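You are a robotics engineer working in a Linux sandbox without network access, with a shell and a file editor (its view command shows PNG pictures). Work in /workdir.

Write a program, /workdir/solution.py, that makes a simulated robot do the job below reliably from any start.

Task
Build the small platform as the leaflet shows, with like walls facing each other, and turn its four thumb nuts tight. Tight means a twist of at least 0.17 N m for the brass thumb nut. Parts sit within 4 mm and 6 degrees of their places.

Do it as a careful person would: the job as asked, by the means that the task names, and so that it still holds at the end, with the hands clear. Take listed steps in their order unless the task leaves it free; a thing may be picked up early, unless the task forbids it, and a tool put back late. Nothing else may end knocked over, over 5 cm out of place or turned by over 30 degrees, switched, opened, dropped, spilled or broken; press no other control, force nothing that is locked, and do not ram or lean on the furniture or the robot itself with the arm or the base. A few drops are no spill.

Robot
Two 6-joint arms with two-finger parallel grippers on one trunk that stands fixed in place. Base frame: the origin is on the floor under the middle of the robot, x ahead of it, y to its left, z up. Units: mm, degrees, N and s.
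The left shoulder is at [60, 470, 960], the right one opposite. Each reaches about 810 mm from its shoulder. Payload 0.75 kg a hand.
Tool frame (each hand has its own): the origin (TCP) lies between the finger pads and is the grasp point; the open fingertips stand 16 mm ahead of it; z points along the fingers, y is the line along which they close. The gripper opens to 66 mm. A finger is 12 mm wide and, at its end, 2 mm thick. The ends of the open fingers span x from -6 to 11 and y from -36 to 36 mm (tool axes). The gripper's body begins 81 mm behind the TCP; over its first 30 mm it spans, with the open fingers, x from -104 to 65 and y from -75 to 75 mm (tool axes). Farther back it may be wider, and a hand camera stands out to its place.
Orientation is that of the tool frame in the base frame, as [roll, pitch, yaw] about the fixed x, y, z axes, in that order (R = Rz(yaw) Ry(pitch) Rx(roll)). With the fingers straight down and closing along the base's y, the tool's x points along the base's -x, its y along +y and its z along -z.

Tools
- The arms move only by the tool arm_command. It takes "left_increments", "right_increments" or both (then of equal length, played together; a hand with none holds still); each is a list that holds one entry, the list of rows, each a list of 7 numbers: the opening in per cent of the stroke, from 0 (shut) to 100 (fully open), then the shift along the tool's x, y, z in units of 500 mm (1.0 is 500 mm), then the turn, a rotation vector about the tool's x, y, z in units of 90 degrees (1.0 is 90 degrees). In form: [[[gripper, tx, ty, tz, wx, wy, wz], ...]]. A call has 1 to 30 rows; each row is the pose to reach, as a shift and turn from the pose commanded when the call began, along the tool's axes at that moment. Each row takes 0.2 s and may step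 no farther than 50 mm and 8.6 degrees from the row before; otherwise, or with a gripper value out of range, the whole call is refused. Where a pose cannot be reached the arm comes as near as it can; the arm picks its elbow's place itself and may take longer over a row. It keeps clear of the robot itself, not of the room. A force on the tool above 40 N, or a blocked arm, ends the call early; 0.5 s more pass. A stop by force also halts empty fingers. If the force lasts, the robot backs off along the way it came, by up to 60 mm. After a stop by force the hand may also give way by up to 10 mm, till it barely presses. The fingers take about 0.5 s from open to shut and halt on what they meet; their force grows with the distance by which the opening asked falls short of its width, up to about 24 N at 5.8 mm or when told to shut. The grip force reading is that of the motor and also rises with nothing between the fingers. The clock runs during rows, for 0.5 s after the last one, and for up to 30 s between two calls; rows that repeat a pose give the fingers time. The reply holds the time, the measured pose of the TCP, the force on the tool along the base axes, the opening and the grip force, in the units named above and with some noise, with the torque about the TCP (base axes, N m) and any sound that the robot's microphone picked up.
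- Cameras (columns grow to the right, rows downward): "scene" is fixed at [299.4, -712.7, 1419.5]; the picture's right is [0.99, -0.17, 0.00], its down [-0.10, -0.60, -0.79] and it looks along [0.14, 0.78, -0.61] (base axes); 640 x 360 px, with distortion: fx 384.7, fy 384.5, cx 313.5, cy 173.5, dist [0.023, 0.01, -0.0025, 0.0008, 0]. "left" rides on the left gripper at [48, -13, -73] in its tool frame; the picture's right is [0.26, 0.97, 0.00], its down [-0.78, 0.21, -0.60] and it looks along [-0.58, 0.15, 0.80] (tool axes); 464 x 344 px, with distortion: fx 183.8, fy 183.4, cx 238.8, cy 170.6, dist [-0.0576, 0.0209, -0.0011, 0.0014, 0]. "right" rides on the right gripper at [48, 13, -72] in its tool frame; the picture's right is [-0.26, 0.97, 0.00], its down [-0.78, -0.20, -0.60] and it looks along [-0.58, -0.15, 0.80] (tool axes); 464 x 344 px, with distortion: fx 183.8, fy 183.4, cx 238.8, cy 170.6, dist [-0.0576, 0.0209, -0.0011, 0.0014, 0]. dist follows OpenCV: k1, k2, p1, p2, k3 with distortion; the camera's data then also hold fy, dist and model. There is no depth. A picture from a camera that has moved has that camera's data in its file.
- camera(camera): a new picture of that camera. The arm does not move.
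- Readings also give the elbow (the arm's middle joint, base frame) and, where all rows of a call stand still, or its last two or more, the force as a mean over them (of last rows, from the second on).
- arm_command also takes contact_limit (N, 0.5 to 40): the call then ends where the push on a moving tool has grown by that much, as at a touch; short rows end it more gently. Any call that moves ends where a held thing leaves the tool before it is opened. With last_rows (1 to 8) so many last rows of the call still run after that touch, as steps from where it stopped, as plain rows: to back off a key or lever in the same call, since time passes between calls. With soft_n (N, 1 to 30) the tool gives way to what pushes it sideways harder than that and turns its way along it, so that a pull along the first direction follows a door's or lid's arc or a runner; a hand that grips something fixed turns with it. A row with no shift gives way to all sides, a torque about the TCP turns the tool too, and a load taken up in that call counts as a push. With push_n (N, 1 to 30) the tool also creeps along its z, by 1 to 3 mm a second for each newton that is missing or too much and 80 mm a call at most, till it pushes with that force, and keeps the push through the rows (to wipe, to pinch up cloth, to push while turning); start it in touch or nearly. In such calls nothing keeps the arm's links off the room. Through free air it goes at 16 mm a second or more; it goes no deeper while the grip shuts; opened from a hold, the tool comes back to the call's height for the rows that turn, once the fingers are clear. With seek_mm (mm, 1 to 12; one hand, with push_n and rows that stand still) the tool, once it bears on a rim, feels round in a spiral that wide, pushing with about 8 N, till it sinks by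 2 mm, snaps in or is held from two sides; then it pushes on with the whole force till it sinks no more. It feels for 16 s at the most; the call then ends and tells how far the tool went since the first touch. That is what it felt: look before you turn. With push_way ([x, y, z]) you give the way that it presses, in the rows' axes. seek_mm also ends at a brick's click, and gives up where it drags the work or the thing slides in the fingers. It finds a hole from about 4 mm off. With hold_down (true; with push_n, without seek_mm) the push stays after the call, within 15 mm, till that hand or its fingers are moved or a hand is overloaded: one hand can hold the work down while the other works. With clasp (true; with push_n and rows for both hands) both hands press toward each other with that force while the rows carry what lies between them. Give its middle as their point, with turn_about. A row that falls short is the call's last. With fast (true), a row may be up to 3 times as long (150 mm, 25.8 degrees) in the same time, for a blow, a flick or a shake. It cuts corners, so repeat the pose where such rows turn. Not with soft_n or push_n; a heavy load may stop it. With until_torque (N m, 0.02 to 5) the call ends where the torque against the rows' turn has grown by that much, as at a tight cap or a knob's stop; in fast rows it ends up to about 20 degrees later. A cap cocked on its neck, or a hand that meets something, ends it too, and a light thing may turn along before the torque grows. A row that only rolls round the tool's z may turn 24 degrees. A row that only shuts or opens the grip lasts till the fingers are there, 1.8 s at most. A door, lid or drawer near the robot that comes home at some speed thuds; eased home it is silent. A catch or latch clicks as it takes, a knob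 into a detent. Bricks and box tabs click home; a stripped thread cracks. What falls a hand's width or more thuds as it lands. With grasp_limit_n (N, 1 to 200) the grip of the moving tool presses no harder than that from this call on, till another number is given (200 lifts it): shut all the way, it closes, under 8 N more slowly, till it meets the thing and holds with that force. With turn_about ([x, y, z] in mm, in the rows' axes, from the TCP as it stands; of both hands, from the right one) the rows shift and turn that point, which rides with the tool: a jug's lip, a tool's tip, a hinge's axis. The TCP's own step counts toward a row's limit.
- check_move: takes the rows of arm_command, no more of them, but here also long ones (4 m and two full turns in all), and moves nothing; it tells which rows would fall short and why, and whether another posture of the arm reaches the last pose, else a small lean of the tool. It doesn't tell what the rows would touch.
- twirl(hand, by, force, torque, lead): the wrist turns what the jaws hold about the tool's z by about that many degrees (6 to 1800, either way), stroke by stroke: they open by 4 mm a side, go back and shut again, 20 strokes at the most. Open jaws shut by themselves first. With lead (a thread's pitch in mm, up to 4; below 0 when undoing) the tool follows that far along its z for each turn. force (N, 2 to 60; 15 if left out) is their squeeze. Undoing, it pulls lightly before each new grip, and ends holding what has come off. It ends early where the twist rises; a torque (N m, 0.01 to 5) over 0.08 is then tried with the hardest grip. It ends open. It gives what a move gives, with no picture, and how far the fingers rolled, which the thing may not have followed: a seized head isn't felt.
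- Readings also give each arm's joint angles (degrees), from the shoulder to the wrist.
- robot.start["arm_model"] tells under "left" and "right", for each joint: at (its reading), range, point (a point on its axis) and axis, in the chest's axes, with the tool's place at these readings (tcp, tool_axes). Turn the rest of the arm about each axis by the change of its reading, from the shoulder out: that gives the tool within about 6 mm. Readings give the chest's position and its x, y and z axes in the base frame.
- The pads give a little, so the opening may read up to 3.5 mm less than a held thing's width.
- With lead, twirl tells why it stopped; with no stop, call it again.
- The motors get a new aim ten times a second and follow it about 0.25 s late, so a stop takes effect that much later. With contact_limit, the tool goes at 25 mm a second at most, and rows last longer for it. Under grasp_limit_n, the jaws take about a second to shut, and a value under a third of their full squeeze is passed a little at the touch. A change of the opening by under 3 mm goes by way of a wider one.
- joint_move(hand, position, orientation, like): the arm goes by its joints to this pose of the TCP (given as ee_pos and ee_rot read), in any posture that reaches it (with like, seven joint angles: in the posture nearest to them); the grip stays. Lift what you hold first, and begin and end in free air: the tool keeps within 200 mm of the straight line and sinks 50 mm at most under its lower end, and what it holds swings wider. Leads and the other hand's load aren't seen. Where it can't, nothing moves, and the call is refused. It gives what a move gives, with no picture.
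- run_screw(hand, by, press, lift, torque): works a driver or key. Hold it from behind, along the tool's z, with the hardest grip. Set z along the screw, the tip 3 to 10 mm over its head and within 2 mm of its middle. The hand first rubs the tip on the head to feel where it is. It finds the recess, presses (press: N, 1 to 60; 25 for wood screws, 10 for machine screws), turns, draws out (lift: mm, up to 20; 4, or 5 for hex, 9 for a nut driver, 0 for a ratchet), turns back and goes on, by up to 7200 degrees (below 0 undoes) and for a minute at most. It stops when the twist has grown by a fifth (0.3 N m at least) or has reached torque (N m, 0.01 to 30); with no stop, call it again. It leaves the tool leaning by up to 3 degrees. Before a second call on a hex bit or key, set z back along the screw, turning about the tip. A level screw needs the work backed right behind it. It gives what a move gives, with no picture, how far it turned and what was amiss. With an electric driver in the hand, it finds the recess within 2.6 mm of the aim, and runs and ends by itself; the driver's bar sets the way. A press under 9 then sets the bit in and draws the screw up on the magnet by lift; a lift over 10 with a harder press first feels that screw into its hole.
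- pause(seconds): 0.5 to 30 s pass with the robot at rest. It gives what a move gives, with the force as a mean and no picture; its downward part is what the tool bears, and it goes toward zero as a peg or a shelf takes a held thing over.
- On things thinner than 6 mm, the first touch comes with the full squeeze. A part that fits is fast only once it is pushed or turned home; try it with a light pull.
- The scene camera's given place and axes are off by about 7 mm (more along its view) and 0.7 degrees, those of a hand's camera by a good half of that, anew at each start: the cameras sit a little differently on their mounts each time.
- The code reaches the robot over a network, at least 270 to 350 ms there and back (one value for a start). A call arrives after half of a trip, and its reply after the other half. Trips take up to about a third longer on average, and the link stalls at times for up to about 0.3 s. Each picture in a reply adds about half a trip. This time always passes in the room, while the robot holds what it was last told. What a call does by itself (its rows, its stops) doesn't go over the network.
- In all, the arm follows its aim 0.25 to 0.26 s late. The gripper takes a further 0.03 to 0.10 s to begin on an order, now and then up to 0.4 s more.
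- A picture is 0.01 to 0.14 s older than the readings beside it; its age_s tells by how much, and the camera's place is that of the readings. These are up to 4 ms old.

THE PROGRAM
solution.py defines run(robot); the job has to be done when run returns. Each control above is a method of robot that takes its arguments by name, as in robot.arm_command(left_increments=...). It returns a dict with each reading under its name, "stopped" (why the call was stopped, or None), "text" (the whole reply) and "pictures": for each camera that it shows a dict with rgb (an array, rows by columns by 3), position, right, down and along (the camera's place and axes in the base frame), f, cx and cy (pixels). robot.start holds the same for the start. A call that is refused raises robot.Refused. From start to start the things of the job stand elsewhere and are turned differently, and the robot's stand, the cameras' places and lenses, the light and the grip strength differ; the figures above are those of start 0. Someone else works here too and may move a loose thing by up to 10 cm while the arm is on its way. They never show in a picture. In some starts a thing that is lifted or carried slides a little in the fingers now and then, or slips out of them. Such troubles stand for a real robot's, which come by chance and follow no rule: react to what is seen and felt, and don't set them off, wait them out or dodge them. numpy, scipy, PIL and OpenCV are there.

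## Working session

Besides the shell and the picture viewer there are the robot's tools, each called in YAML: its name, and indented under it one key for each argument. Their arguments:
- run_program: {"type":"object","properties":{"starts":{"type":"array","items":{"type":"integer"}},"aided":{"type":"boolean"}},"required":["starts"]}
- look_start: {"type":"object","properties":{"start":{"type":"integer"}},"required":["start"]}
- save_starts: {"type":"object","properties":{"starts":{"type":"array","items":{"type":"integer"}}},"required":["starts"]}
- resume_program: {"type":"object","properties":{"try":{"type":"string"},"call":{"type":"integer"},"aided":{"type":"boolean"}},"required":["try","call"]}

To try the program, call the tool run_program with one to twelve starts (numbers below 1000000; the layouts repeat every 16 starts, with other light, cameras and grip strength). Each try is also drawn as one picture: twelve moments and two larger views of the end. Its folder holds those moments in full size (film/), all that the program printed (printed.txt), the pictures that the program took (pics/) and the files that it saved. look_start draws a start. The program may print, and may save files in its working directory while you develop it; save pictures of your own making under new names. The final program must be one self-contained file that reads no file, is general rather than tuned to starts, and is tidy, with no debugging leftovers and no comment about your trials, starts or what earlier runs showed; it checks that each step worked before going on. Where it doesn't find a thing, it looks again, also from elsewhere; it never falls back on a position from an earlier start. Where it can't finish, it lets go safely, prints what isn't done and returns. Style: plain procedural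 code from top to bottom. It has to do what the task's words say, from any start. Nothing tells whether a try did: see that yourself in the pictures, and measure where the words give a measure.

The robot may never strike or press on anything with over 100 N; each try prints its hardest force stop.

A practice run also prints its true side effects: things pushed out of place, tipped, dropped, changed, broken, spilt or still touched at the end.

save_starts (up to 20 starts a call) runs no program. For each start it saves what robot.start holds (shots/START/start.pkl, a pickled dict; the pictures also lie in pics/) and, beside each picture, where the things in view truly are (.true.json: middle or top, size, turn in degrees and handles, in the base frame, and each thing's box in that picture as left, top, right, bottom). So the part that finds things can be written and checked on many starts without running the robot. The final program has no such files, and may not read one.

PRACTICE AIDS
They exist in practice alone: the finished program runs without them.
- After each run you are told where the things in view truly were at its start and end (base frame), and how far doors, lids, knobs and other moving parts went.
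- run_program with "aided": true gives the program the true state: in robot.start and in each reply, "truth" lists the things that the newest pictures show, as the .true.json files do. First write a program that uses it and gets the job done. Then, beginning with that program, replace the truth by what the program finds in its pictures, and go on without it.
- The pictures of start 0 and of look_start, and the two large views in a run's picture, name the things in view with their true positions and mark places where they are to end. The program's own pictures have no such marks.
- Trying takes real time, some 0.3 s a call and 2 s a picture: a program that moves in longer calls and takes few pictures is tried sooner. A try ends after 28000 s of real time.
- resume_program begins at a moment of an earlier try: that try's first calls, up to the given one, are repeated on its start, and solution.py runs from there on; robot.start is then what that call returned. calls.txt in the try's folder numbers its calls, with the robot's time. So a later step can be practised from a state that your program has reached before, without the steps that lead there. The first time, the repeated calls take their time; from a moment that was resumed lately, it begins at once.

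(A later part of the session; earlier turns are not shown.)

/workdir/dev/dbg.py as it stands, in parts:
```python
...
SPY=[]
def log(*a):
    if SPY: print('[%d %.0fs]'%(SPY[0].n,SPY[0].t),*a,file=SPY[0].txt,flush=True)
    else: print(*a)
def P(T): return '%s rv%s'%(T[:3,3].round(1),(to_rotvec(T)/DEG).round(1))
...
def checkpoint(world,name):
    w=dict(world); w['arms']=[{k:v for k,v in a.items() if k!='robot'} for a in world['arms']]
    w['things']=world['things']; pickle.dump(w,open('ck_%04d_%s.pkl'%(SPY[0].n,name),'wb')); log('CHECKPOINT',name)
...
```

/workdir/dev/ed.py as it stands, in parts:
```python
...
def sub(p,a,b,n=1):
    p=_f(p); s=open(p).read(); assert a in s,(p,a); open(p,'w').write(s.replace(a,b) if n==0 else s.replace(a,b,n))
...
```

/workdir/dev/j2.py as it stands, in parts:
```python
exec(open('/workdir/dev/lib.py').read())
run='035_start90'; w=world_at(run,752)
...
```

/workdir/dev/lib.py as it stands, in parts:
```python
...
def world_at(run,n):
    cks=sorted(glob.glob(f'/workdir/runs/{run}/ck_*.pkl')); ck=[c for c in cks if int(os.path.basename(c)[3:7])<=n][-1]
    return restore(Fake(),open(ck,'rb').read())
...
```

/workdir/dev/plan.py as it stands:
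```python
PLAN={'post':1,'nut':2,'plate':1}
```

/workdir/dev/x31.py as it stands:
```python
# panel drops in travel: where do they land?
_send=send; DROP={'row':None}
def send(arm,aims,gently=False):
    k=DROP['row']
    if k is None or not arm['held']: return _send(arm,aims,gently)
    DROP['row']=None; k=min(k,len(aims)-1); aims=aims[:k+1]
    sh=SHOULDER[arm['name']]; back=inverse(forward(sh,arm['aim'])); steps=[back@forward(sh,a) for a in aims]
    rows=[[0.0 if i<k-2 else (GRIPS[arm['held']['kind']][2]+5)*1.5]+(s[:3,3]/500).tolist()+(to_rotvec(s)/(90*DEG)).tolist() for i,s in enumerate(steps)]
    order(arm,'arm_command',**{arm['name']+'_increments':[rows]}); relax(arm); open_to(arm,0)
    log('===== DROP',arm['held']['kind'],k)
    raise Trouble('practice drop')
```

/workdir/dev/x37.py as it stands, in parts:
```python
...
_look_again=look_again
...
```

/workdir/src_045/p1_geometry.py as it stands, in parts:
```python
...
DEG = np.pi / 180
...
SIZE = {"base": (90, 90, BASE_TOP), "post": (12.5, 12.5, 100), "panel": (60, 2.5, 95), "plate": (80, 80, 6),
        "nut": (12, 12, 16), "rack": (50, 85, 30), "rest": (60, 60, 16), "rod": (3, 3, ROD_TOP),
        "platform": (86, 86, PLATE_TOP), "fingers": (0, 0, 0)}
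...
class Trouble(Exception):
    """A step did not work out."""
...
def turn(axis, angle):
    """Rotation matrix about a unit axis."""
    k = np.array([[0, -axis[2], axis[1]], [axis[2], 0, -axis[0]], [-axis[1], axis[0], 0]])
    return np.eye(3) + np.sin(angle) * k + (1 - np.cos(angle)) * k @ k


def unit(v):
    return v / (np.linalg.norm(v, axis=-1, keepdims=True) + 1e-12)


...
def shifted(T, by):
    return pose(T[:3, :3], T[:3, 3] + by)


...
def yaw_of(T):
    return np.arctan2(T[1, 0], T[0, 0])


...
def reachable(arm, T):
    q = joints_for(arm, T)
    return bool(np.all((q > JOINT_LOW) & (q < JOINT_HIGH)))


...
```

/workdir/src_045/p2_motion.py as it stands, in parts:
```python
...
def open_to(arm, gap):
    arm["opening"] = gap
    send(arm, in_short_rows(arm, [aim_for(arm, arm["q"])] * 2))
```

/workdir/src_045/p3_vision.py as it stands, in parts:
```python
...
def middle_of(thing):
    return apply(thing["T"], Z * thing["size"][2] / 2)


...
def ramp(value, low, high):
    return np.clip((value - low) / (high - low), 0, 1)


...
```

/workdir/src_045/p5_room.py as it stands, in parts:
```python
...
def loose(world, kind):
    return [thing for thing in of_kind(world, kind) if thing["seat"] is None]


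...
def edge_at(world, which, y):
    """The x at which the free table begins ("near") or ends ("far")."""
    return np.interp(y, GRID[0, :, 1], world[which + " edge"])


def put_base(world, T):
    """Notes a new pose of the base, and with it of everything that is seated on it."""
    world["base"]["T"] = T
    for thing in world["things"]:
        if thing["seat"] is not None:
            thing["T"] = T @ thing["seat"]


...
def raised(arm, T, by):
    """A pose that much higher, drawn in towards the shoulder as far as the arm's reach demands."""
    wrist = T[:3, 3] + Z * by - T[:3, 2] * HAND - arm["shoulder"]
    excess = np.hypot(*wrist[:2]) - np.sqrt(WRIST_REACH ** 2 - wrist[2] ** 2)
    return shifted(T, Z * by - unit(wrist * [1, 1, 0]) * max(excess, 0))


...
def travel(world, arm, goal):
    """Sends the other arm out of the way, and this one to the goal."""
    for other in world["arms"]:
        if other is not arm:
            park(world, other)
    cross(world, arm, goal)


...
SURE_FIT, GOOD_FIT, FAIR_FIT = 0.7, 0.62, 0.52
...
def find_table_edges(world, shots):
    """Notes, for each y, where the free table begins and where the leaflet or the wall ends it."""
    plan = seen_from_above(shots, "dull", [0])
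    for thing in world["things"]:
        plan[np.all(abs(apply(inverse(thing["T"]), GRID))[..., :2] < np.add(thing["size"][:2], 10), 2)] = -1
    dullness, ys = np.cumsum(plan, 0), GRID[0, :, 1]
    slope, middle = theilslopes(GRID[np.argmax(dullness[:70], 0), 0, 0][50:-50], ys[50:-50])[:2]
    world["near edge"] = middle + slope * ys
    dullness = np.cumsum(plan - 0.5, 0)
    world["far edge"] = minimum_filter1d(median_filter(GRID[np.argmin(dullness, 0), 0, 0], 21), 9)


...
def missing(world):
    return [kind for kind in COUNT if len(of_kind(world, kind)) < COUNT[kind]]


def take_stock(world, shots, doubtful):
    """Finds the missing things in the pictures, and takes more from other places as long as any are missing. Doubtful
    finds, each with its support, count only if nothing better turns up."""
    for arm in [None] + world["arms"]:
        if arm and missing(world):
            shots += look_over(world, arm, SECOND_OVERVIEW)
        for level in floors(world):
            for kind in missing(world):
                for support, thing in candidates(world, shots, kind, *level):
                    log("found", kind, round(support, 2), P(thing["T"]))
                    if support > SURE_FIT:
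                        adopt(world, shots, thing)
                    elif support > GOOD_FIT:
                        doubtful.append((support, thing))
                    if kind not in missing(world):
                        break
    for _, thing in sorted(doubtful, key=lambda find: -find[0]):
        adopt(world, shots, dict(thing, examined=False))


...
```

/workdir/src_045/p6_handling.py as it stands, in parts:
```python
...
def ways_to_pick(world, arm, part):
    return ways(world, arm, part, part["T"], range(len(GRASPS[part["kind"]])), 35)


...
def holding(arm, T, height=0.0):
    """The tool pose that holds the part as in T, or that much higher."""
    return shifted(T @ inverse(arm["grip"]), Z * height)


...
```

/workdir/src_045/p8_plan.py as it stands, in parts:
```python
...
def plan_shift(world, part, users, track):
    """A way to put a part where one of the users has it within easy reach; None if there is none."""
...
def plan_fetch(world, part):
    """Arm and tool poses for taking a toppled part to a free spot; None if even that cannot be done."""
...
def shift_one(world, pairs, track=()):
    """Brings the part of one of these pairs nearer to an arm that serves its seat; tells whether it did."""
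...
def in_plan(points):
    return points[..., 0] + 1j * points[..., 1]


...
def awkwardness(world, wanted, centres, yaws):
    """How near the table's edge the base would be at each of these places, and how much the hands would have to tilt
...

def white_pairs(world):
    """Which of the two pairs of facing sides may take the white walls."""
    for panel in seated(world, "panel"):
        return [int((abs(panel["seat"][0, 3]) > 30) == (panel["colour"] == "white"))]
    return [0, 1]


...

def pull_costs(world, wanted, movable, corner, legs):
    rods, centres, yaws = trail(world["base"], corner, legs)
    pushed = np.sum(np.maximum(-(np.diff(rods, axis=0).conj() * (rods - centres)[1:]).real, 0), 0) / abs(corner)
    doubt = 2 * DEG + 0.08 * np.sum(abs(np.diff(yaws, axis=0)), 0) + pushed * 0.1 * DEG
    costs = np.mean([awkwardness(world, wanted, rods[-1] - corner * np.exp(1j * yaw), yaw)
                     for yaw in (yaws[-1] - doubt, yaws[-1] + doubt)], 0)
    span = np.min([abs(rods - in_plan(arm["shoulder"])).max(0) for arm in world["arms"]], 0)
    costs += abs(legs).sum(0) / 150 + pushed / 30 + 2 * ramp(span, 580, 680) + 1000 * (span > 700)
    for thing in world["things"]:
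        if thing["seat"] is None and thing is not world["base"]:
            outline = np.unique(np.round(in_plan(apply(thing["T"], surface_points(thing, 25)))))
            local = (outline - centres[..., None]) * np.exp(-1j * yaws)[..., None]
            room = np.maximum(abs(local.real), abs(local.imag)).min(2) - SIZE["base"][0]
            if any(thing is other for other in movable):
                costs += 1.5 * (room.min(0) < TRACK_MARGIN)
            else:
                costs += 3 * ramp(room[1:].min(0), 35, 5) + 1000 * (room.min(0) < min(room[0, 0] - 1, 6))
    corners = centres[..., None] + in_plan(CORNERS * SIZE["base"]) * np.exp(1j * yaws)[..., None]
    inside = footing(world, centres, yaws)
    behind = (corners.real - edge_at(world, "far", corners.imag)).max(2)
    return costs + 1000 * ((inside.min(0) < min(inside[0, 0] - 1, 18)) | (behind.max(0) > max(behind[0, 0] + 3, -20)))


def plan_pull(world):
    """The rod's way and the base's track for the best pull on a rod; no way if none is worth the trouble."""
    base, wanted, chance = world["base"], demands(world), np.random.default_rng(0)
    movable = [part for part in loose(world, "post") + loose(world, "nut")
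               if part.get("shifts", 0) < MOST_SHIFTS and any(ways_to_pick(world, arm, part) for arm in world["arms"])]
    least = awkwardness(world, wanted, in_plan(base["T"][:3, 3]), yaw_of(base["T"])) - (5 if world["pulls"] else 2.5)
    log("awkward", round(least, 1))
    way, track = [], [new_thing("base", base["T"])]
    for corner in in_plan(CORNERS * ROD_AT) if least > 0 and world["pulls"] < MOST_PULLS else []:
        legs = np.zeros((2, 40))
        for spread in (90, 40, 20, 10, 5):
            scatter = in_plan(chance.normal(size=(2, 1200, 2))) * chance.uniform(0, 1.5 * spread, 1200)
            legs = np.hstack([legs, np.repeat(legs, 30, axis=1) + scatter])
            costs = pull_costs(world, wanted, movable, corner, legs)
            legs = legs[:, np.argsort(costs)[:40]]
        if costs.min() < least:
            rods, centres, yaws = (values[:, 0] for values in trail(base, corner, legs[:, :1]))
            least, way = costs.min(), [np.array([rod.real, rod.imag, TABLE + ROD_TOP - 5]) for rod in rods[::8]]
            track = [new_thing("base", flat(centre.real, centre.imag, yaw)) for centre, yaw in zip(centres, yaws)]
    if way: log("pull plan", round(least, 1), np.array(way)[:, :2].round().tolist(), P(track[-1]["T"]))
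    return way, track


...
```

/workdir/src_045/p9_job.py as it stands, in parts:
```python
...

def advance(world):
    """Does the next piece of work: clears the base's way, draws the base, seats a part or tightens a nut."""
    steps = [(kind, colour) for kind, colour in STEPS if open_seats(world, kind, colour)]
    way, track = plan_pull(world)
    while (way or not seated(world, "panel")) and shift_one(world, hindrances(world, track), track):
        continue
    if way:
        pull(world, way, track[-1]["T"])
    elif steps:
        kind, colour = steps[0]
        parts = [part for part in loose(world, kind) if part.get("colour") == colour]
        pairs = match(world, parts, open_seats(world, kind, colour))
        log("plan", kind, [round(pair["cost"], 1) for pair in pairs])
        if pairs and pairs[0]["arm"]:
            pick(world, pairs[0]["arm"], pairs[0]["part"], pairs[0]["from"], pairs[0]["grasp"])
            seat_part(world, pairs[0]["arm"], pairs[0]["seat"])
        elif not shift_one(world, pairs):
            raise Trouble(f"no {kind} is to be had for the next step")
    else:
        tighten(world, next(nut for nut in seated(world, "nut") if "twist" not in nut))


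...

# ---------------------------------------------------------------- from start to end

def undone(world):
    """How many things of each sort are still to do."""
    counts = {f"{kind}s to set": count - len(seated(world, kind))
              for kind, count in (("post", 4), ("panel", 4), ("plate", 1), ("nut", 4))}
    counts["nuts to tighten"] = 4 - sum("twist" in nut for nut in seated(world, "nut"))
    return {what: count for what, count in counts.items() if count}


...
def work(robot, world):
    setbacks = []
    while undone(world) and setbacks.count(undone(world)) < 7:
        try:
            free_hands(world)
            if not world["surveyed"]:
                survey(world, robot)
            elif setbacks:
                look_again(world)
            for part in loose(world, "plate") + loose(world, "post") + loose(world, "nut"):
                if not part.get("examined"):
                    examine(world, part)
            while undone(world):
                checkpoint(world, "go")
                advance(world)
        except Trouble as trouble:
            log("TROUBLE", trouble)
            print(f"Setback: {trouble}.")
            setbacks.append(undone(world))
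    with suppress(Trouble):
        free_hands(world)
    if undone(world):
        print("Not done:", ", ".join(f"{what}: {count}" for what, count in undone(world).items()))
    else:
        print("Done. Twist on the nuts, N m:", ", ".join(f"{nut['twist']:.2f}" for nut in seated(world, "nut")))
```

```bash
cd /workdir; cat src/p6_handling.py src/p7_seating.py
```

```text
# ---------------------------------------------------------------- ways to grip

# The height at which a part is gripped, the point of the pads that takes it there, its width, and the opening
# with which the fingers go round it. They close along the part's y.
GRIPS = {"post": (76, (3, 0, 6), 25, 48), "panel": (73, (3, 0, 6), 5, 22), "plate": (3, (3, 0, 8), 28, 44),
         "nut": (8, (3, 0, 12), 24, 44)}
# How far a part sinks from where it first meets the assembly to its seat.
ENTRY = {"post": ROD_TOP - POCKET_FLOOR, "panel": POST_TOP - BASE_TOP, "plate": ROD_TOP - POST_TOP,
         "nut": ROD_TOP - THREAD_TOP}
TURNS_ALIKE = {"post": 4, "panel": 2, "plate": 2, "nut": 12}
SEATS = {"post": [pose(np.eye(3), corner * ROD_AT + Z * POCKET_FLOOR) for corner in CORNERS],
         "panel": [flat(0, 0, k * 90 * DEG, BASE_TOP) @ flat(0, ROD_AT, 0, 0) for k in (0, 2, 1, 3)],
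         "plate": [flat(0, 0, k * 90 * DEG, POST_TOP) for k in (1, 0)],
         "nut": [pose(np.eye(3), corner * ROD_AT + Z * THREAD_TOP) for corner in CORNERS]}
IMPOSSIBLE = 100.0


def new_grasp(kind, tilt, offset=0, higher=0, twist=0):
    """The tool's pose on a part: tilted about the closing line, off the part's middle, or askew on it."""
    height, pad = GRIPS[kind][:2]
    R = pointing(twist * DEG, tilt * DEG)
    return {"T": pose(R, Z * (height + higher) - X * offset - R @ pad),
            "cost": (tilt / 25) ** 2 + (tilt < 0) + (offset / 30) ** 2 + (higher / 8) ** 2 + abs(twist),
            "seats": not twist and max(abs(tilt), abs(offset)) <= 40}


# A panel is taken off its middle, so that the camera sees its end, but no farther than the posts allow. Grasps
# that are askew, steeply tilted or at a corner serve to fetch a part from afar, or to stand it up again.
GRASPS = {"post": [new_grasp("post", tilt) for tilt in range(-50, 41, 10)]
          + [new_grasp("post", tilt, 0, 10, twist) for tilt in (50, 60, 70) for twist in range(-21, 22, 7)]
          + [new_grasp("post", 90, 0, -20)],
          "panel": [new_grasp("panel", *way)
                    for way in ((0, 28), (10, 16), (20, 24), (30, 22, 3), (40, 18, 8), (50, 32, 4),
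                                (10, 46, 10), (10, 59, 10), (-10, -58, 10))],
          "plate": [new_grasp("plate", tilt, 0, higher) for tilt in range(0, 41, 10) for higher in (0, 6.5)],
          "nut": [new_grasp("nut", tilt) for tilt in (-130, -90, -40, -25, 0, 12, 24, 36, 50, 65, 90, 115, 140)]}


def alike(kind, T):
    """All poses in which a part fills the same room as in T."""
    flips = [np.eye(4)] if kind == "nut" else [np.eye(4), upside_down(kind)]
    return [T @ flip @ flat(0, 0, 2 * np.pi * k / TURNS_ALIKE[kind], 0)
            for flip in flips for k in range(TURNS_ALIKE[kind])]


def toppled(part):
    return all(T[2, 2] < 0.9 for T in alike(part["kind"], part["T"]))


def obstacles(world, part):
    """What the hand must keep clear of at a part. The plate's rest is open under the windows."""
    return all_but(world, part, *of_kind(world, "rest") * (part["kind"] == "plate"))


def short_of(arm, T, by):
    """A pose on the hand's way to a grasp: from above or, where one finger goes under the part, along the fingers."""
    return shifted(T, -T[:3, 2] * by) if abs(T[2, 1]) > 0.4 else raised(arm, T, by)


def liftable(arm, T):
    """Whether the arm reaches a pose, and can rise from it over everything."""
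    return stretch(arm, T) < WRIST_REACH and reachable(arm, T) and reachable(arm, raised(arm, T, 170))


def ways(world, arm, part, T, numbers, lift):
    """For each of these grasps by which the arm can lift the part from T: a cost, and the pose alike to use."""
    kind, others, best = part["kind"], obstacles(world, part), {}
    poses, (shut, opened) = alike(kind, T), GRIPS[kind][2:]
    for number in numbers:
        grasp, options = GRASPS[kind][number], []
        for same in poses:
            tool = same @ grasp["T"]
            if tool[2, 2] > -0.3 or (abs(tool[2, 1]) > 0.4 and kind in ("post", "nut")):
                continue
            span = max(stretch(arm, tool), stretch(arm, shifted(tool, Z * lift)))
            if span < WRIST_REACH and liftable(arm, tool):
                q = joints_for(arm, tool) / DEG
                strain = (q[5] / 140) ** 4 + (q[3] / 60) ** 2 + 2 * ramp(span, 560, 600)
                rebuffs = sum(np.linalg.norm(apply(tool - barred, [0, 70, -80])) < 25 for barred in arm["barred"])
                options.append((grasp["cost"] + strain + 8 * rebuffs, same))
        for cost, same in sorted(options, key=lambda option: option[0]):
            if cost < best.get(number, [np.inf])[0]:
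                room = min(hand_room(world, arm, short_of(arm, same @ grasp["T"], up), gap, others)
                           for up, gap in ((2, shut), (2, opened), (30, opened), (60, opened), (100, opened)))
                cost += 3 * ramp(room, 12, 2)
                if room > 1 and cost < best.get(number, [np.inf])[0]:
                    best[number] = cost, same
    return best


def ways_to_pick(world, arm, part):
    return ways(world, arm, part, part["T"], range(len(GRASPS[part["kind"]])), 35)


def ways_to_seat(world, arm, part, seat):
    numbers = [number for number, grasp in enumerate(GRASPS[part["kind"]]) if grasp["seats"]]
    return ways(world, arm, part, world["base"]["T"] @ seat, numbers, ENTRY[part["kind"]] + 8)


# ---------------------------------------------------------------- picking and putting down

def miss(arm, T):
    """How far the tool, or the foot of what it holds, is from where T would have it."""
    point = arm["grip"][:3, 3] if arm["held"] else Z * 8
    return apply(tool_at(arm), point) - apply(T, point)


def nudge_to(arm, T, within):
    """Repeats short moves till the hand is close to T."""
    for _ in range(5):
        if np.linalg.norm(miss(arm, T) * [1, 1, 0.7]) < within:
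            break
        lower(arm, T)
        log("  nudge", miss(arm, T))
    if np.linalg.norm(miss(arm, T)[:2]) > 6 or miss(arm, T)[2] > 6:
        arm["barred"].append(T)
        relax(arm)
        raise Trouble(f"something is in the {arm['name']} hand's way")


def has_hold(arm):
    return bool(arm["held"]) and arm["gap"] > 0.8 * GRIPS[arm["held"]["kind"]][2] - 2.5


def pinch_point(part, grip):
    """The point of a held part's middle plane at which the pads hold it."""
    return apply(inverse(grip), GRIPS[part["kind"]][1]) * [1, 0, 1]


def fit_grip(shots, part, others, grip, widths):
    """Fits the held part's pose near this grip, once squared to the pads; returns the support and the grip found."""
    point = pinch_point(part, grip)
    grip = twisted(grip, np.r_[-apply(grip, point) * Y, np.cross(grip[:3, 1], Y) * np.sign(grip[1, 1])], point)
    pairs = [(shot, dict(part)) for shot in shots]

    def place(twist):
        for shot, copy in pairs:
            copy["T"] = shot["fingers"]["T"] @ twisted(grip, twist, point)

    tally = fit(pairs, place, np.array([2, 0.4, 2, 0.7 * DEG, 3 * DEG, 0.7 * DEG]), widths, others)
    unseen = np.maximum(part["expected"] - tally[:, 1:], 0)
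    return share(tally + unseen * [0.45, 1]), inverse(shots[0]["fingers"]["T"]) @ pairs[0][1]["T"]


def check_grip(world, arm, *shots):
    """Measures how the part sits in the fingers, seeking wider if it has slid or turned there. In doubt it is taken
    to have moved the least."""
    kind, tool, others = arm["held"]["kind"], tool_at(arm), seated(world, "post")
    if not has_hold(arm):
        raise Trouble(f"the {kind} is not in the fingers")
    part = dict(arm["held"], edges=HELD_EDGES[kind])
    part["expected"] = len(seen_edges(shots[-1], part, others)[0])
    if part["expected"] < 0.6 * len(seen_edges(shots[-1], part, [])[0]):
        return

    def merit(result):
        moved = [apply(result[1] - arm[known], box_corners(part)) for known in ("grip", "first grip")]
        return result[0] - 0.02 * np.sqrt(np.linalg.norm(moved, axis=2).mean(1).min())

    results = [fit_grip(shots, part, others, arm["grip"], (3, 2, 1.2, 0.8))]
    trace = [round(results[0][0], 2)]
    for enough, known, slips in ((0.88, arm["grip"], lattice((3, 3, 3), 3)),
                                 (0.8, arm["first grip"], lattice((4, 16, 16), 4) * [1, 1, 2] + Y * 12)):
        if max(results, key=merit)[0] < enough:
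            guesses = [twisted(known, np.r_[X * aside - tool[2, :3] * down, Y * angle * DEG], pinch_point(part, known))
                       for aside, down, angle in slips]
            rough = sorted((fit_grip(shots, part, others, guess, (4, 2.5, 1.2)) for guess in guesses), key=merit)
            results += [fit_grip(shots, part, others, near, (2, 1.2, 0.8)) for _, near in rough[-4:]]
            trace.append(round(max(results, key=merit)[0], 2))
    support, grip = max(results, key=merit)
    log("  grip", *trace, P(inverse(arm["grip"]) @ grip), "gap", arm["gap"], true_place(dict(part, T=tool @ grip)))
    arm["grip"], arm["held"]["T"] = grip, tool @ grip
    snap(shots[-1], [dict(part, T=tool @ grip)], others)
    if support < 0.4:
        raise Trouble(f"the {kind} is not in the fingers as it should be")


def take_hold(arm, part):
    open_to(arm, 0)
    arm["held"], part["home"], part["examined"] = part, part["T"], False
    arm["grip"] = arm["first grip"] = inverse(tool_at(arm)) @ part["T"]


def pick(world, arm, part, T, number):
    """Grips a part, which stands as in T, and lifts it a little."""
    kind, grasp = part["kind"], GRASPS[part["kind"]][number]["T"]
    part["T"], arm["opening"] = T, GRIPS[kind][3]
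    travel(world, arm, short_of(arm, T @ grasp, np.interp(lean_of(T @ grasp) / DEG, [20, 45], [70, 45])))
    relax(arm)
    shot = take_shot(arm)
    support = confirm(world, [shot], part, 9)
    log("pick", kind, arm["name"], round(lean_of(grasp) / DEG), P(T), round(support, 2), P(inverse(T) @ part["T"]), true_place(part))
    snap(shot, [part], world["things"])
    if support < FAIR_FIT:
        part["T"], part["examined"] = T, False
        raise Trouble(f"the {kind} is not where it was")
    goal = part["T"] @ grasp
    move(arm, short_of(arm, goal, 45))
    lower(arm, short_of(arm, goal, 2))
    nudge_to(arm, goal, 1.5)
    take_hold(arm, part)
    log("  shut", arm["gap"], miss(arm, goal))
    move(arm, raised(arm, goal, 35), 6)
    log("  lifted", miss(arm, goal))
    if miss(arm, goal)[2] < 15:
        lower(arm, goal)
        let_go(arm)
        raise Trouble(f"the {kind} does not come free")
    check_grip(world, arm, take_shot(arm))


def holding(arm, T, height=0.0):
    """The tool pose that holds the part as in T, or that much higher."""
    return shifted(T @ inverse(arm["grip"]), Z * height)


def height_over(arm, T):
    """How far the highest corner of the held part's foot is above where it would be in T."""
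    foot = CORNERS * arm["held"]["size"]
    return np.max((apply(arm["held"]["T"], foot) - apply(T, foot))[:, 2])


def carry_over(world, arm, T, height):
    """Carries the held part to this height over T, and measures the grip against two backgrounds; returns the last
    picture."""
    goal = holding(arm, T)
    travel(world, arm, raised(arm, goal, height + 30))
    shots = [take_shot(arm)]
    move(arm, raised(arm, goal, height), 10)
    relax(arm)
    shots.append(take_shot(arm))
    check_grip(world, arm, *shots)
    return shots[-1]


def ease_to(arm, T, height, radius, turns):
    circle_to(arm, holding(arm, T, height), arm["grip"][:3, 3], radius, turns)


def push_home(world, arm, T):
    """Lowers the part until it rests as in T, easing it on where it catches. Where the posts hold the hand up, a panel
    may be left to glide the last bit."""
    catches = 0
    while catches < 4:
        height = height_over(arm, T)
        goal = max(height - 30, 6) if height > 12 else -3
        lower(arm, holding(arm, T, goal))
        log("  down", round(goal), miss(arm, holding(arm, T)), arm["force"])
        if height_over(arm, T) > goal + 5:
            catches += 1
            check_grip(world, arm, take_shot(arm))
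            ease_to(arm, T, height_over(arm, T) - 6, 2.5, 3)
            log("  ease", miss(arm, holding(arm, T)), arm["force"])
        if goal < 0:
            check_grip(world, arm, take_shot(arm))
            if height_over(arm, T) < 2.5 + catches * (5 if arm["held"]["kind"] == "panel" else 1):
                return
            catches += 0.5
    raise Trouble(f"the {arm['held']['kind']} does not go all the way down")


def let_go(arm):
    kind, arm["held"] = arm["held"]["kind"], None
    open_to(arm, GRIPS[kind][3] - 4)
    move(arm, raised(arm, tool_at(arm), 70), 10)


def put_down(world, arm, T):
    part = arm["held"]
    carry_over(world, arm, T, 50)
    nudge_to(arm, holding(arm, T, 27), 2)
    if part["kind"] == "panel":
        ease_to(arm, T, 15, 2.5, 8)
    push_home(world, arm, T)
    let_go(arm)
    part["T"] = shifted(T, (part["T"] - T)[:3, 3] * [1, 1, 0])
    shot = take_shot(arm)
    support = confirm(world, [shot], part, 10)
    log("put", P(T), "stands", round(support, 2), P(inverse(T) @ part["T"]))
    snap(shot, [part], world["things"])
    if support < FAIR_FIT:
        raise Trouble(f"the {part['kind']} does not stand where it was put")

# ---------------------------------------------------------------- watching the assembly

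def solid(world):
    return all_but(world, *of_kind(world, "rod"))


def assembly(world):
    """The base with all that is seated on it, as one thing."""
    edges = [moved_edges(part["edges"], part["seat"]) for part in seated(world, *SEATS)]
    return new_thing("base", world["base"]["T"], edges=np.vstack([EDGES["base"]] + edges))


def without_plate(shot):
    """The picture, with what is red in it counting as unseen."""
    red = cv2.dilate(np.uint8(shot["colours"]["red"] > 0), np.ones((5, 5), np.uint8))
    return dict(shot, free=shot["free"] & (red == 0))


def locate_base(world, arm):
    """Measures where the assembly stands, seeking wider if it is not where it was; returns the pictures."""
    shots = []
    for views, reach, yaw_range in ((CLOSE_VIEWS[1:4], 9, 5), ([], 36, 20), (CLOSE_VIEWS[::5], 130, 45)):
        shots += look_at(world, arm, world["base"]["T"][:3, 3] + Z * 60, views)
        whole, clear = assembly(world), shots if seated(world, "plate") else [without_plate(shot) for shot in shots]
        pin_down(clear, whole, reach, yaw_range * DEG, solid(world))
        before = world["base"]["T"]
        put_base(world, whole["T"])
        support = refine(clear, whole, [2, 2, 0, 0, 0, DEG], (1.5, 1.0, 0.7), solid(world))
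        log("locate", arm["name"], len(shots), round(support, 2), P(whole["T"]), "moved", P(inverse(before) @ whole["T"]), true_place(whole))
        if support > 0.55:
            put_base(world, whole["T"])
            return shots
        for shot in shots: snap(shot, [whole], solid(world))
        put_base(world, before)
    raise Trouble("the base is not to be seen")


def sight_base(world, shot):
    """Corrects the base's pose from a close picture, as far as that shows it."""
    whole = assembly(world)
    count = len(seen_edges(shot, whole, solid(world))[0])
    support = refine([shot], whole, [1, 1, 0, 0, 0, 0.4 * DEG], (2, 1.2, 0.8), solid(world))
    log("  base", count, round(support, 2), P(inverse(world["base"]["T"]) @ whole["T"]))
    snap(shot, [whole], solid(world))
    if count > 60 and support < 0.35:
        raise Trouble("the base is not where it was")
    if count > 60 and support > 0.5:
        put_base(world, whole["T"])


def sits_in(world, shots, part, seat):
    """Whether the pictures show the part in this seat. If not, it counts as loose, where it fits best over the seat."""
    place = part["T"] = world["base"]["T"] @ seat
    others = [other for other in solid(world) if other is not part]
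    search(shots, part, [Z * 0], lattice((0, 0, 11), 1) + Z * 10, others)
    support = refine(shots, part, [1, 1, 1, 0, 0, 0], (1.5, 1.0, 0.7), others)
    log("inspect", part["kind"], round(support, 2), (part["T"] - place)[:3, 3], true_place(part))
    if support < 0.5 or np.linalg.norm((part["T"] - place)[:3, 3]) > 3:
        for shot in shots: snap(shot, [part], others)
        part["seat"] = None
        return False
    part["T"], part["seat"] = place, seat
    return True


def inspect(world, arm, part):
    if not sits_in(world, locate_base(world, arm), part, part["seat"]):
        raise Trouble(f"a {part['kind']} does not sit in its place")


# ---------------------------------------------------------------- seating a part

# Where a part is aimed, attempt by attempt, with x pointing away from the shoulder. Under pressure the soft arm lets
# it slide outward.
ASIDES = np.array([[-0.6, 0, 0], [-2, 0, 0], [-0.6, 0, 0], [-1, 1.8, 0], [-1, -1.8, 0], [1, 0, 0], [-3, 0, 0],
                   [0.5, 2, 0], [0.5, -2, 0]])


def hover(world, arm, seat):
    """Holds the part over its seat, and measures grip and base there; returns the part's pose where it will first
    meet the assembly."""
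    entry = ENTRY[arm["held"]["kind"]]
    for _ in range(3):
        mouth = shifted(world["base"]["T"] @ seat, Z * entry)
        goal = holding(arm, mouth)
        sight_base(world, carry_over(world, arm, mouth, 28))
        if np.linalg.norm(apply(holding(arm, mouth) - goal, -Z * 100)) < 8:
            break
    return shifted(world["base"]["T"] @ seat, Z * entry)


def enter(world, arm, mouth):
    """Lowers the part onto rod or slots, circling, and checks in two stages that it sinks in."""
    kind = arm["held"]["kind"]
    if not reachable(arm, holding(arm, mouth, 4)):
        raise Trouble(f"the {kind} cannot be brought over its place")
    move(arm, raised(arm, holding(arm, mouth), 24), 6)
    lower(arm, holding(arm, mouth, 5))
    nudge_to(arm, holding(arm, mouth, 4), 1.3)
    log("  over", miss(arm, holding(arm, mouth)), arm["force"])
    ease_to(arm, mouth, -6, 2.2, 8)
    log("  touch", miss(arm, holding(arm, mouth)), arm["force"])
    check_grip(world, arm, take_shot(arm))
    log("  first", round(height_over(arm, mouth), 1))
    depth = min(ENTRY[kind], 12)
    if height_over(arm, mouth) < -1:
        lower(arm, holding(arm, mouth, -depth - 2))
        check_grip(world, arm, take_shot(arm))
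        log("  second", round(height_over(arm, mouth), 1), arm["force"])
    if height_over(arm, mouth) > -0.5 * depth:
        raise Trouble(f"the {kind} does not go in")


def seat_part(world, arm, seat):
    """Seats the part in the hand. If it does not go in, the other hand looks where the base is, and it is tried a
    little aside."""
    part = arm["held"]
    part["bound for"] = seat
    bearing = turn(Z, heading_to(arm, apply(world["base"]["T"], seat[:3, 3])))
    for attempt, aside in enumerate(ASIDES @ bearing.T):
        try:
            enter(world, arm, shifted(hover(world, arm, seat), aside))
            push_home(world, arm, world["base"]["T"] @ seat)
            break
        except Trouble:
            log("TROUBLE in seat", sys.exc_info()[1])
            askew = np.linalg.norm(to_rotvec(inverse(arm["first grip"]) @ arm["grip"])) > 20 * DEG
            if attempt == len(ASIDES) - 1 or askew or not has_hold(arm):
                raise
            if attempt % 3 == 1:
                locate_base(world, nearest_free_arm(world, part["T"][:3, 3]))
    part["seat"] = seat
    let_go(arm)
    put_base(world, world["base"]["T"])
    inspect(world, arm, part)
```

```bash
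cd /workdir; grep -n -A3 "^def ramp" src/*.py; cat dev/ed.py; cat dev/resume.sh dev/build.sh dev/x30.py; ls runs/046_start19/ | grep ck_ | tail -5;  ls runs/046_start27/ | grep ck_ | tail -5; grep -n -A22 "^def resumed" dev/dbg.py
```

```text
src/p3_vision.py:172:def ramp(value, low, high):
src/p3_vision.py-173-    return np.clip((value - low) / (high - low), 0, 1)
src/p3_vision.py-174-
src/p3_vision.py-175-
import os; os.chdir('/workdir')
def sub(p,a,b,n=1):
    p=_f(p); s=open(p).read(); assert a in s,(p,a); open(p,'w').write(s.replace(a,b) if n==0 else s.replace(a,b,n))
def cut(p,a,b,new=''):
    p=_f(p); s=open(p).read(); i=s.index(a); j=s.index(b,i) if b else len(s); open(p,'w').write(s[:i]+new+s[j:])
def _f(p):
    import glob
    return glob.glob('src/p%s_*.py'%p)[0] if isinstance(p,int) else p
#!/bin/sh
# resume.sh checkpoint files...
cd /workdir && ck=$1 && shift && python3 -c "
import zlib,base64,sys
print('import zlib,base64\nBLOB=zlib.decompress(base64.b64decode(%r))'%base64.b64encode(zlib.compress(open('$ck','rb').read())))" > dev/blob.py && dev/build.sh dev/dbg.py dev/blob.py "$@"
#!/bin/sh
# build.sh [dev files...]
cd /workdir && cat src/p[0-9]*.py "$@" > solution.py && python3 -c "import ast;ast.parse(open('solution.py').read())" && wc -l solution.py
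def main(robot):
    world=resumed(robot); robot.n=718; work(robot, world)
ck_0929_go.pkl
ck_0964_go.pkl
ck_0999_go.pkl
ck_1034_go.pkl
ck_1069_lost.pkl
ck_0812_go.pkl
ck_0845_go.pkl
ck_0877_go.pkl
ck_0954_go.pkl
ck_1035_lost.pkl
59:def resumed(robot):
60-    w=restore(robot,BLOB); return w
61-def true_place(thing):
62-    if not SPY: return ''
63-    key={'post':'post','panel':'wall','plate':'top plate','nut':'nut','base':'platform base'}[thing['kind']]
64-    c=[t for t in SPY[0].truth if key in t['name']]
65-    if not c: return 'T?'
66-    m=middle_of(thing); t=min(c,key=lambda t:np.linalg.norm(m-t['centre'])); d=m-t['centre']
67-    return 'T(%.1f %.1f %.1f y%d t%d)'%(d[0],d[1],d[2] if key!='platform base' else 0,t['yaw'],t['tilt'])
```

```bash
cd /workdir; cat > dev/edit6.py <<'EOF'
exec(open('dev/ed.py').read())
sub(8,'''def white_pairs(world):''','''def crowding(stranded, centres, yaws):
    """How much the platform would keep the hands from these parts at each of these places."""
    away = [(in_plan(middle_of(part)) - centres) * np.exp(-1j * yaws) for part in stranded]
    return sum(80 * ramp(np.maximum(abs(each.real), abs(each.imag)) - SIZE["base"][0], 120, -20) for each in away)


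def white_pairs(world):''')
sub(8,'def pull_costs(world, wanted, movable, corner, legs):','def pull_costs(world, wanted, movable, stranded, corner, legs):')
sub(8,'''                     for yaw in (yaws[-1] - doubt, yaws[-1] + doubt)], 0)
''','''                     for yaw in (yaws[-1] - doubt, yaws[-1] + doubt)], 0) + crowding(stranded, centres[-1], yaws[-1])
''')
sub(8,'''def plan_pull(world):
    """The rod's way and the base's track for the best pull on a rod; no way if none is worth the trouble."""''',
'''def plan_pull(world, stranded):
    """The rod's way and the base's track for the best pull on a rod, which also makes room round the stranded parts;
    no way if none is worth the trouble."""''')
sub(8,'''    least = awkwardness(world, wanted, in_plan(base["T"][:3, 3]), yaw_of(base["T"])) - (5 if world["pulls"] else 2.5)
''','''    here = in_plan(base["T"][:3, 3]), yaw_of(base["T"])
    least = awkwardness(world, wanted, *here) + crowding(stranded, *here) - (5 if world["pulls"] else 2.5)
''')
sub(8,'costs = pull_costs(world, wanted, movable, corner, legs)','costs = pull_costs(world, wanted, movable, stranded, corner, legs)')
sub(9,'''def advance(world):
    """Does the next piece of work: clears the base's way, draws the base, seats a part or tightens a nut."""''',
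'''def advance(world, stranded=()):
    """Does the next piece of work: clears the base's way, draws the base, seats a part or tightens a nut. Stranded
    parts are those that no hand can get at."""''')
sub(9,'way, track = plan_pull(world)','way, track = plan_pull(world, stranded)')
sub(9,'''        elif not shift_one(world, pairs):
            raise Trouble(f"no {kind} is to be had for the next step")
''','''        elif stranded or not parts:
            raise Trouble(f"no {kind} is to be had for the next step")
        elif not shift_one(world, pairs):
            advance(world, parts)
''')
sub(9,'setbacks.count(undone(world)) < 7','setbacks.count(undone(world)) < MOST_SETBACKS')
sub(9,'''# ---------------------------------------------------------------- from start to end

''','''# ---------------------------------------------------------------- from start to end

MOST_SETBACKS = 10  # in a row, without headway


''')
sub(5,'elif support > GOOD_FIT:','elif support > (FAIR_FIT if world["surveyed"] else GOOD_FIT):')
EOF
python3 dev/edit6.py; grep -n "plan_pull" dev/*.py | head; cat > dev/k1.py <<'EOF'
exec(open('/workdir/dev/lib.py').read())
import time
for run in sys.argv[1:]:
    w=world_at(run,9999); print(run,'base',P(w['base']['T']),'near',w['near edge'][165].round(), 'pulls',w['pulls'])
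    for t in w['things']:
        if t['seat'] is None: print('  ',t['kind'],P(t['T']))
    parts=loose(w,'nut')
    t=time.time(); way,track=plan_pull(w,parts); print(np.round(way),P(track[-1]['T']),time.time()-t)
    put_base(w,track[-1]['T'])
    for p in parts: print([list(ways_to_pick(w,a,p)) for a in w['arms']], bool(plan_fetch(w,p)), bool(plan_shift(w,p,w['arms'],())))
    way,track=plan_pull(w,()); print(np.round(way),P(track[-1]['T']))
EOF
python3 dev/k1.py 046_start19
```

```text
dev/edit3.py:130:    way, track = plan_pull(world)
dev/edit6.py:13:sub(8,'''def plan_pull(world):
dev/edit6.py:15:'''def plan_pull(world, stranded):
dev/edit6.py:28:sub(9,'way, track = plan_pull(world)','way, track = plan_pull(world, stranded)')
046_start19 base [327.8  26.1 740. ] rv[ -0.   -0.  -90.8] near 230.0 pulls 2
   base [327.8  26.1 740. ] rv[ -0.   -0.  -90.8]
   rest [ 564.1 -401.5  740. ] rv[  0.    0.  167.4]
   rack [402.4 237.1 740. ] rv[ 0.  0. -0.]
   nut [459.6  17.2 752. ] rv[104.6 -37.2 104.6]
awkward 36.1
pull plan 3.8 [[259.0, -40.0], [352.0, -155.0], [376.0, -273.0]] [ 364.9 -178.3  740. ] rv[  0.    0.  -38.2]
[[ 259.  -40.  864.]
 [ 352. -155.  864.]
 [ 376. -273.  864.]] [ 364.9 -178.3  740. ] rv[  0.    0.  -38.2] 0.9275257587432861
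[[0, 11], []] True True
awkward -5.0
[] [ 364.9 -178.3  740. ] rv[  0.    0.  -38.2]
```

```bash
cd /workdir; for r in runs/0{24,28,29,32,33,34,35,36,38,46}_start*; do [ -f $r/log.txt ] && awk -v r=$r '/\] pick |\] fetch /{k=$4; n=substr($1,2)+0} /TROUBLE the .*left the tool|TROUBLE the .* is not in the fingers/{print r, k, n, substr($1,2)+0-n, $11,$12,$13}' $r/log.txt; done; grep -c . /dev/null; for r in runs/037_start*; do grep -H Setback $r/printed.txt | cut -c1-140; done
```

```text
runs/024_start13 panel 417 73 as it should
runs/024_start13 panel 553 67 as it should
runs/024_start13 panel 683 74 as it should
runs/024_start13 panel 804 70 as it should
runs/024_start3 panel 269 75 as it should
runs/024_start3 panel 395 73 as it should
runs/024_start3 panel 515 68 as it should
runs/024_start3 panel 748 72 as it should
runs/024_start4 nut 105 6   
runs/024_start4 panel 453 77 as it should
runs/024_start4 panel 578 76 as it should
runs/024_start4 panel 758 104 as it should
runs/024_start4 panel 916 79 as it should
runs/024_start4 panel 1042 81 as it should
runs/028_start32 nut 988 33 row 7 (left
runs/029_start34 panel 263 8 row 8 (left
runs/029_start39 nut 505 5   
runs/029_start40 nut 534 6 row 7 (right
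runs/029_start46 post 160 8 row 9 (right
runs/029_start46 nut 572 10   
runs/029_start47 nut 572 6   
runs/032_start34 post 141 8 row 10 (right
runs/032_start54 nut 474 6   
runs/032_start55 plate 447 6   
runs/033_start67 nut 122 16   
runs/033_start72 nut 166 7   
runs/033_start73 nut 681 7   
runs/033_start73 nut 726 6   
runs/033_start73 nut 770 7   
runs/033_start73 nut 848 7   
runs/034_start74 nut 62 8 row 9 (left
runs/034_start76 nut 1048 7   
runs/035_start100 nut 138 6   
runs/035_start100 post 559 8 row 8 (right
runs/035_start92 post 435 8 row 9 (right
runs/046_start21 nut 84 9 row 8 (right
runs/046_start21 nut 363 11 row 1 (right
runs/046_start21 post 515 8 row 11 (right
runs/046_start27 post 231 9 row 17 (left
runs/046_start27 plate 762 6   
0
runs/037_start101/printed.txt:Setback: the nut is not in the fingers.
runs/037_start101/printed.txt:Setback: the panel is not in the fingers.
runs/037_start101/printed.txt:Setback: the nut is not in the fingers.
runs/037_start102/printed.txt:Setback: the nut is not in the fingers.
runs/037_start107/printed.txt:Setback: the left arm was stopped: stopped in row 14 (left hand): the held thing left the tool; the commanded 
runs/037_start107/printed.txt:Setback: the nut is not in the fingers.
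runs/037_start107/printed.txt:Setback: the left arm was stopped: stopped in row 9 (left hand): the held thing left the tool; the commanded p
runs/037_start110/printed.txt:Setback: the nut is not where it was.
runs/037_start112/printed.txt:Setback: the right arm was stopped: stopped in row 21 (right hand): the held thing left the tool; the commande
runs/037_start112/printed.txt:Setback: the base is not to be seen.
runs/037_start112/printed.txt:Setback: the base is not to be seen.
runs/037_start112/printed.txt:Setback: the base is not to be seen.
runs/037_start112/printed.txt:Setback: the base is not to be seen.
runs/037_start112/printed.txt:Setback: the base is not to be seen.
runs/037_start112/printed.txt:Setback: the base is not to be seen.
```

```bash
cd /workdir; cat > dev/x38.py <<'EOF'
# drops beside the platform
_carry2=carry_over; NEAR={'plan':None}
def carry_over(world,arm,T,height):
    if NEAR['plan'] is None:
        NEAR['rng']=rng=np.random.default_rng(int(world['base']['T'][0,3]*1000)); NEAR['plan']={'nut':2,'post':int(rng.uniform()<.5)}
    part=arm['held']; k=part['kind']; rng=NEAR['rng']
    if STATE['fresh'] and NEAR['plan'].get(k) and 'bound for' in part and rng.uniform()<{'post':.5,'nut':.7}[k]:
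        centre=world['base']['T'][:3,3]; out=unit((T[:3,3]-centre)*[1,1,0])
        for _ in range(20):
            off=turn(Z,rng.uniform(-70,70)*DEG)@out*(rng.uniform(40,55) if k=='nut' else rng.choice([-1,1])*rng.uniform(25,50))
            if T[0,3]+off[0]>edge_at(world,'near',T[1,3])+110 and reachable(arm,raised(arm,holding(arm,shifted(T,off)),30)):
                NEAR['plan'][k]-=1; STATE['fresh']=False
                travel(world,arm,raised(arm,holding(arm,shifted(T,off)),30)); open_to(arm,32); open_to(arm,0)
                log('===== DROP near',k,off.round())
                raise Trouble('practice drop')
    return _carry2(world,arm,T,height)
def look_again(world):
    SPY[0].truths=[]; SPY[0].camera(camera='scene')
    try: _look_again(world)
    finally:
        log('  truth',list({(t['name'][-5:],tuple(t['centre']),t['tilt']) for ts in SPY[0].truths for t in ts if t['tilt']>3 and 'leaf' not in t['name'] or 'nut' in t['name'] and 749<t['centre'][2]<868}))
    log('MISSING',missing(world))
    STATE['lost']=STATE.get('lost',0)+1 if missing(world) else 0
    key=str(undone(world))+str(STATE['plan'])+str(NEAR['plan']); STATE[key]=STATE.get(key,0)+1
    if STATE['lost']>1 or STATE[key]>4: checkpoint(world,'lost'); raise RuntimeError('practice ends: part lost')
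EOF
echo "PLAN={}" > dev/plan.py; dev/build.sh dev/dbg.py dev/x31.py dev/plan.py dev/x37.py dev/x38.py
```

```text
2401 solution.py
```

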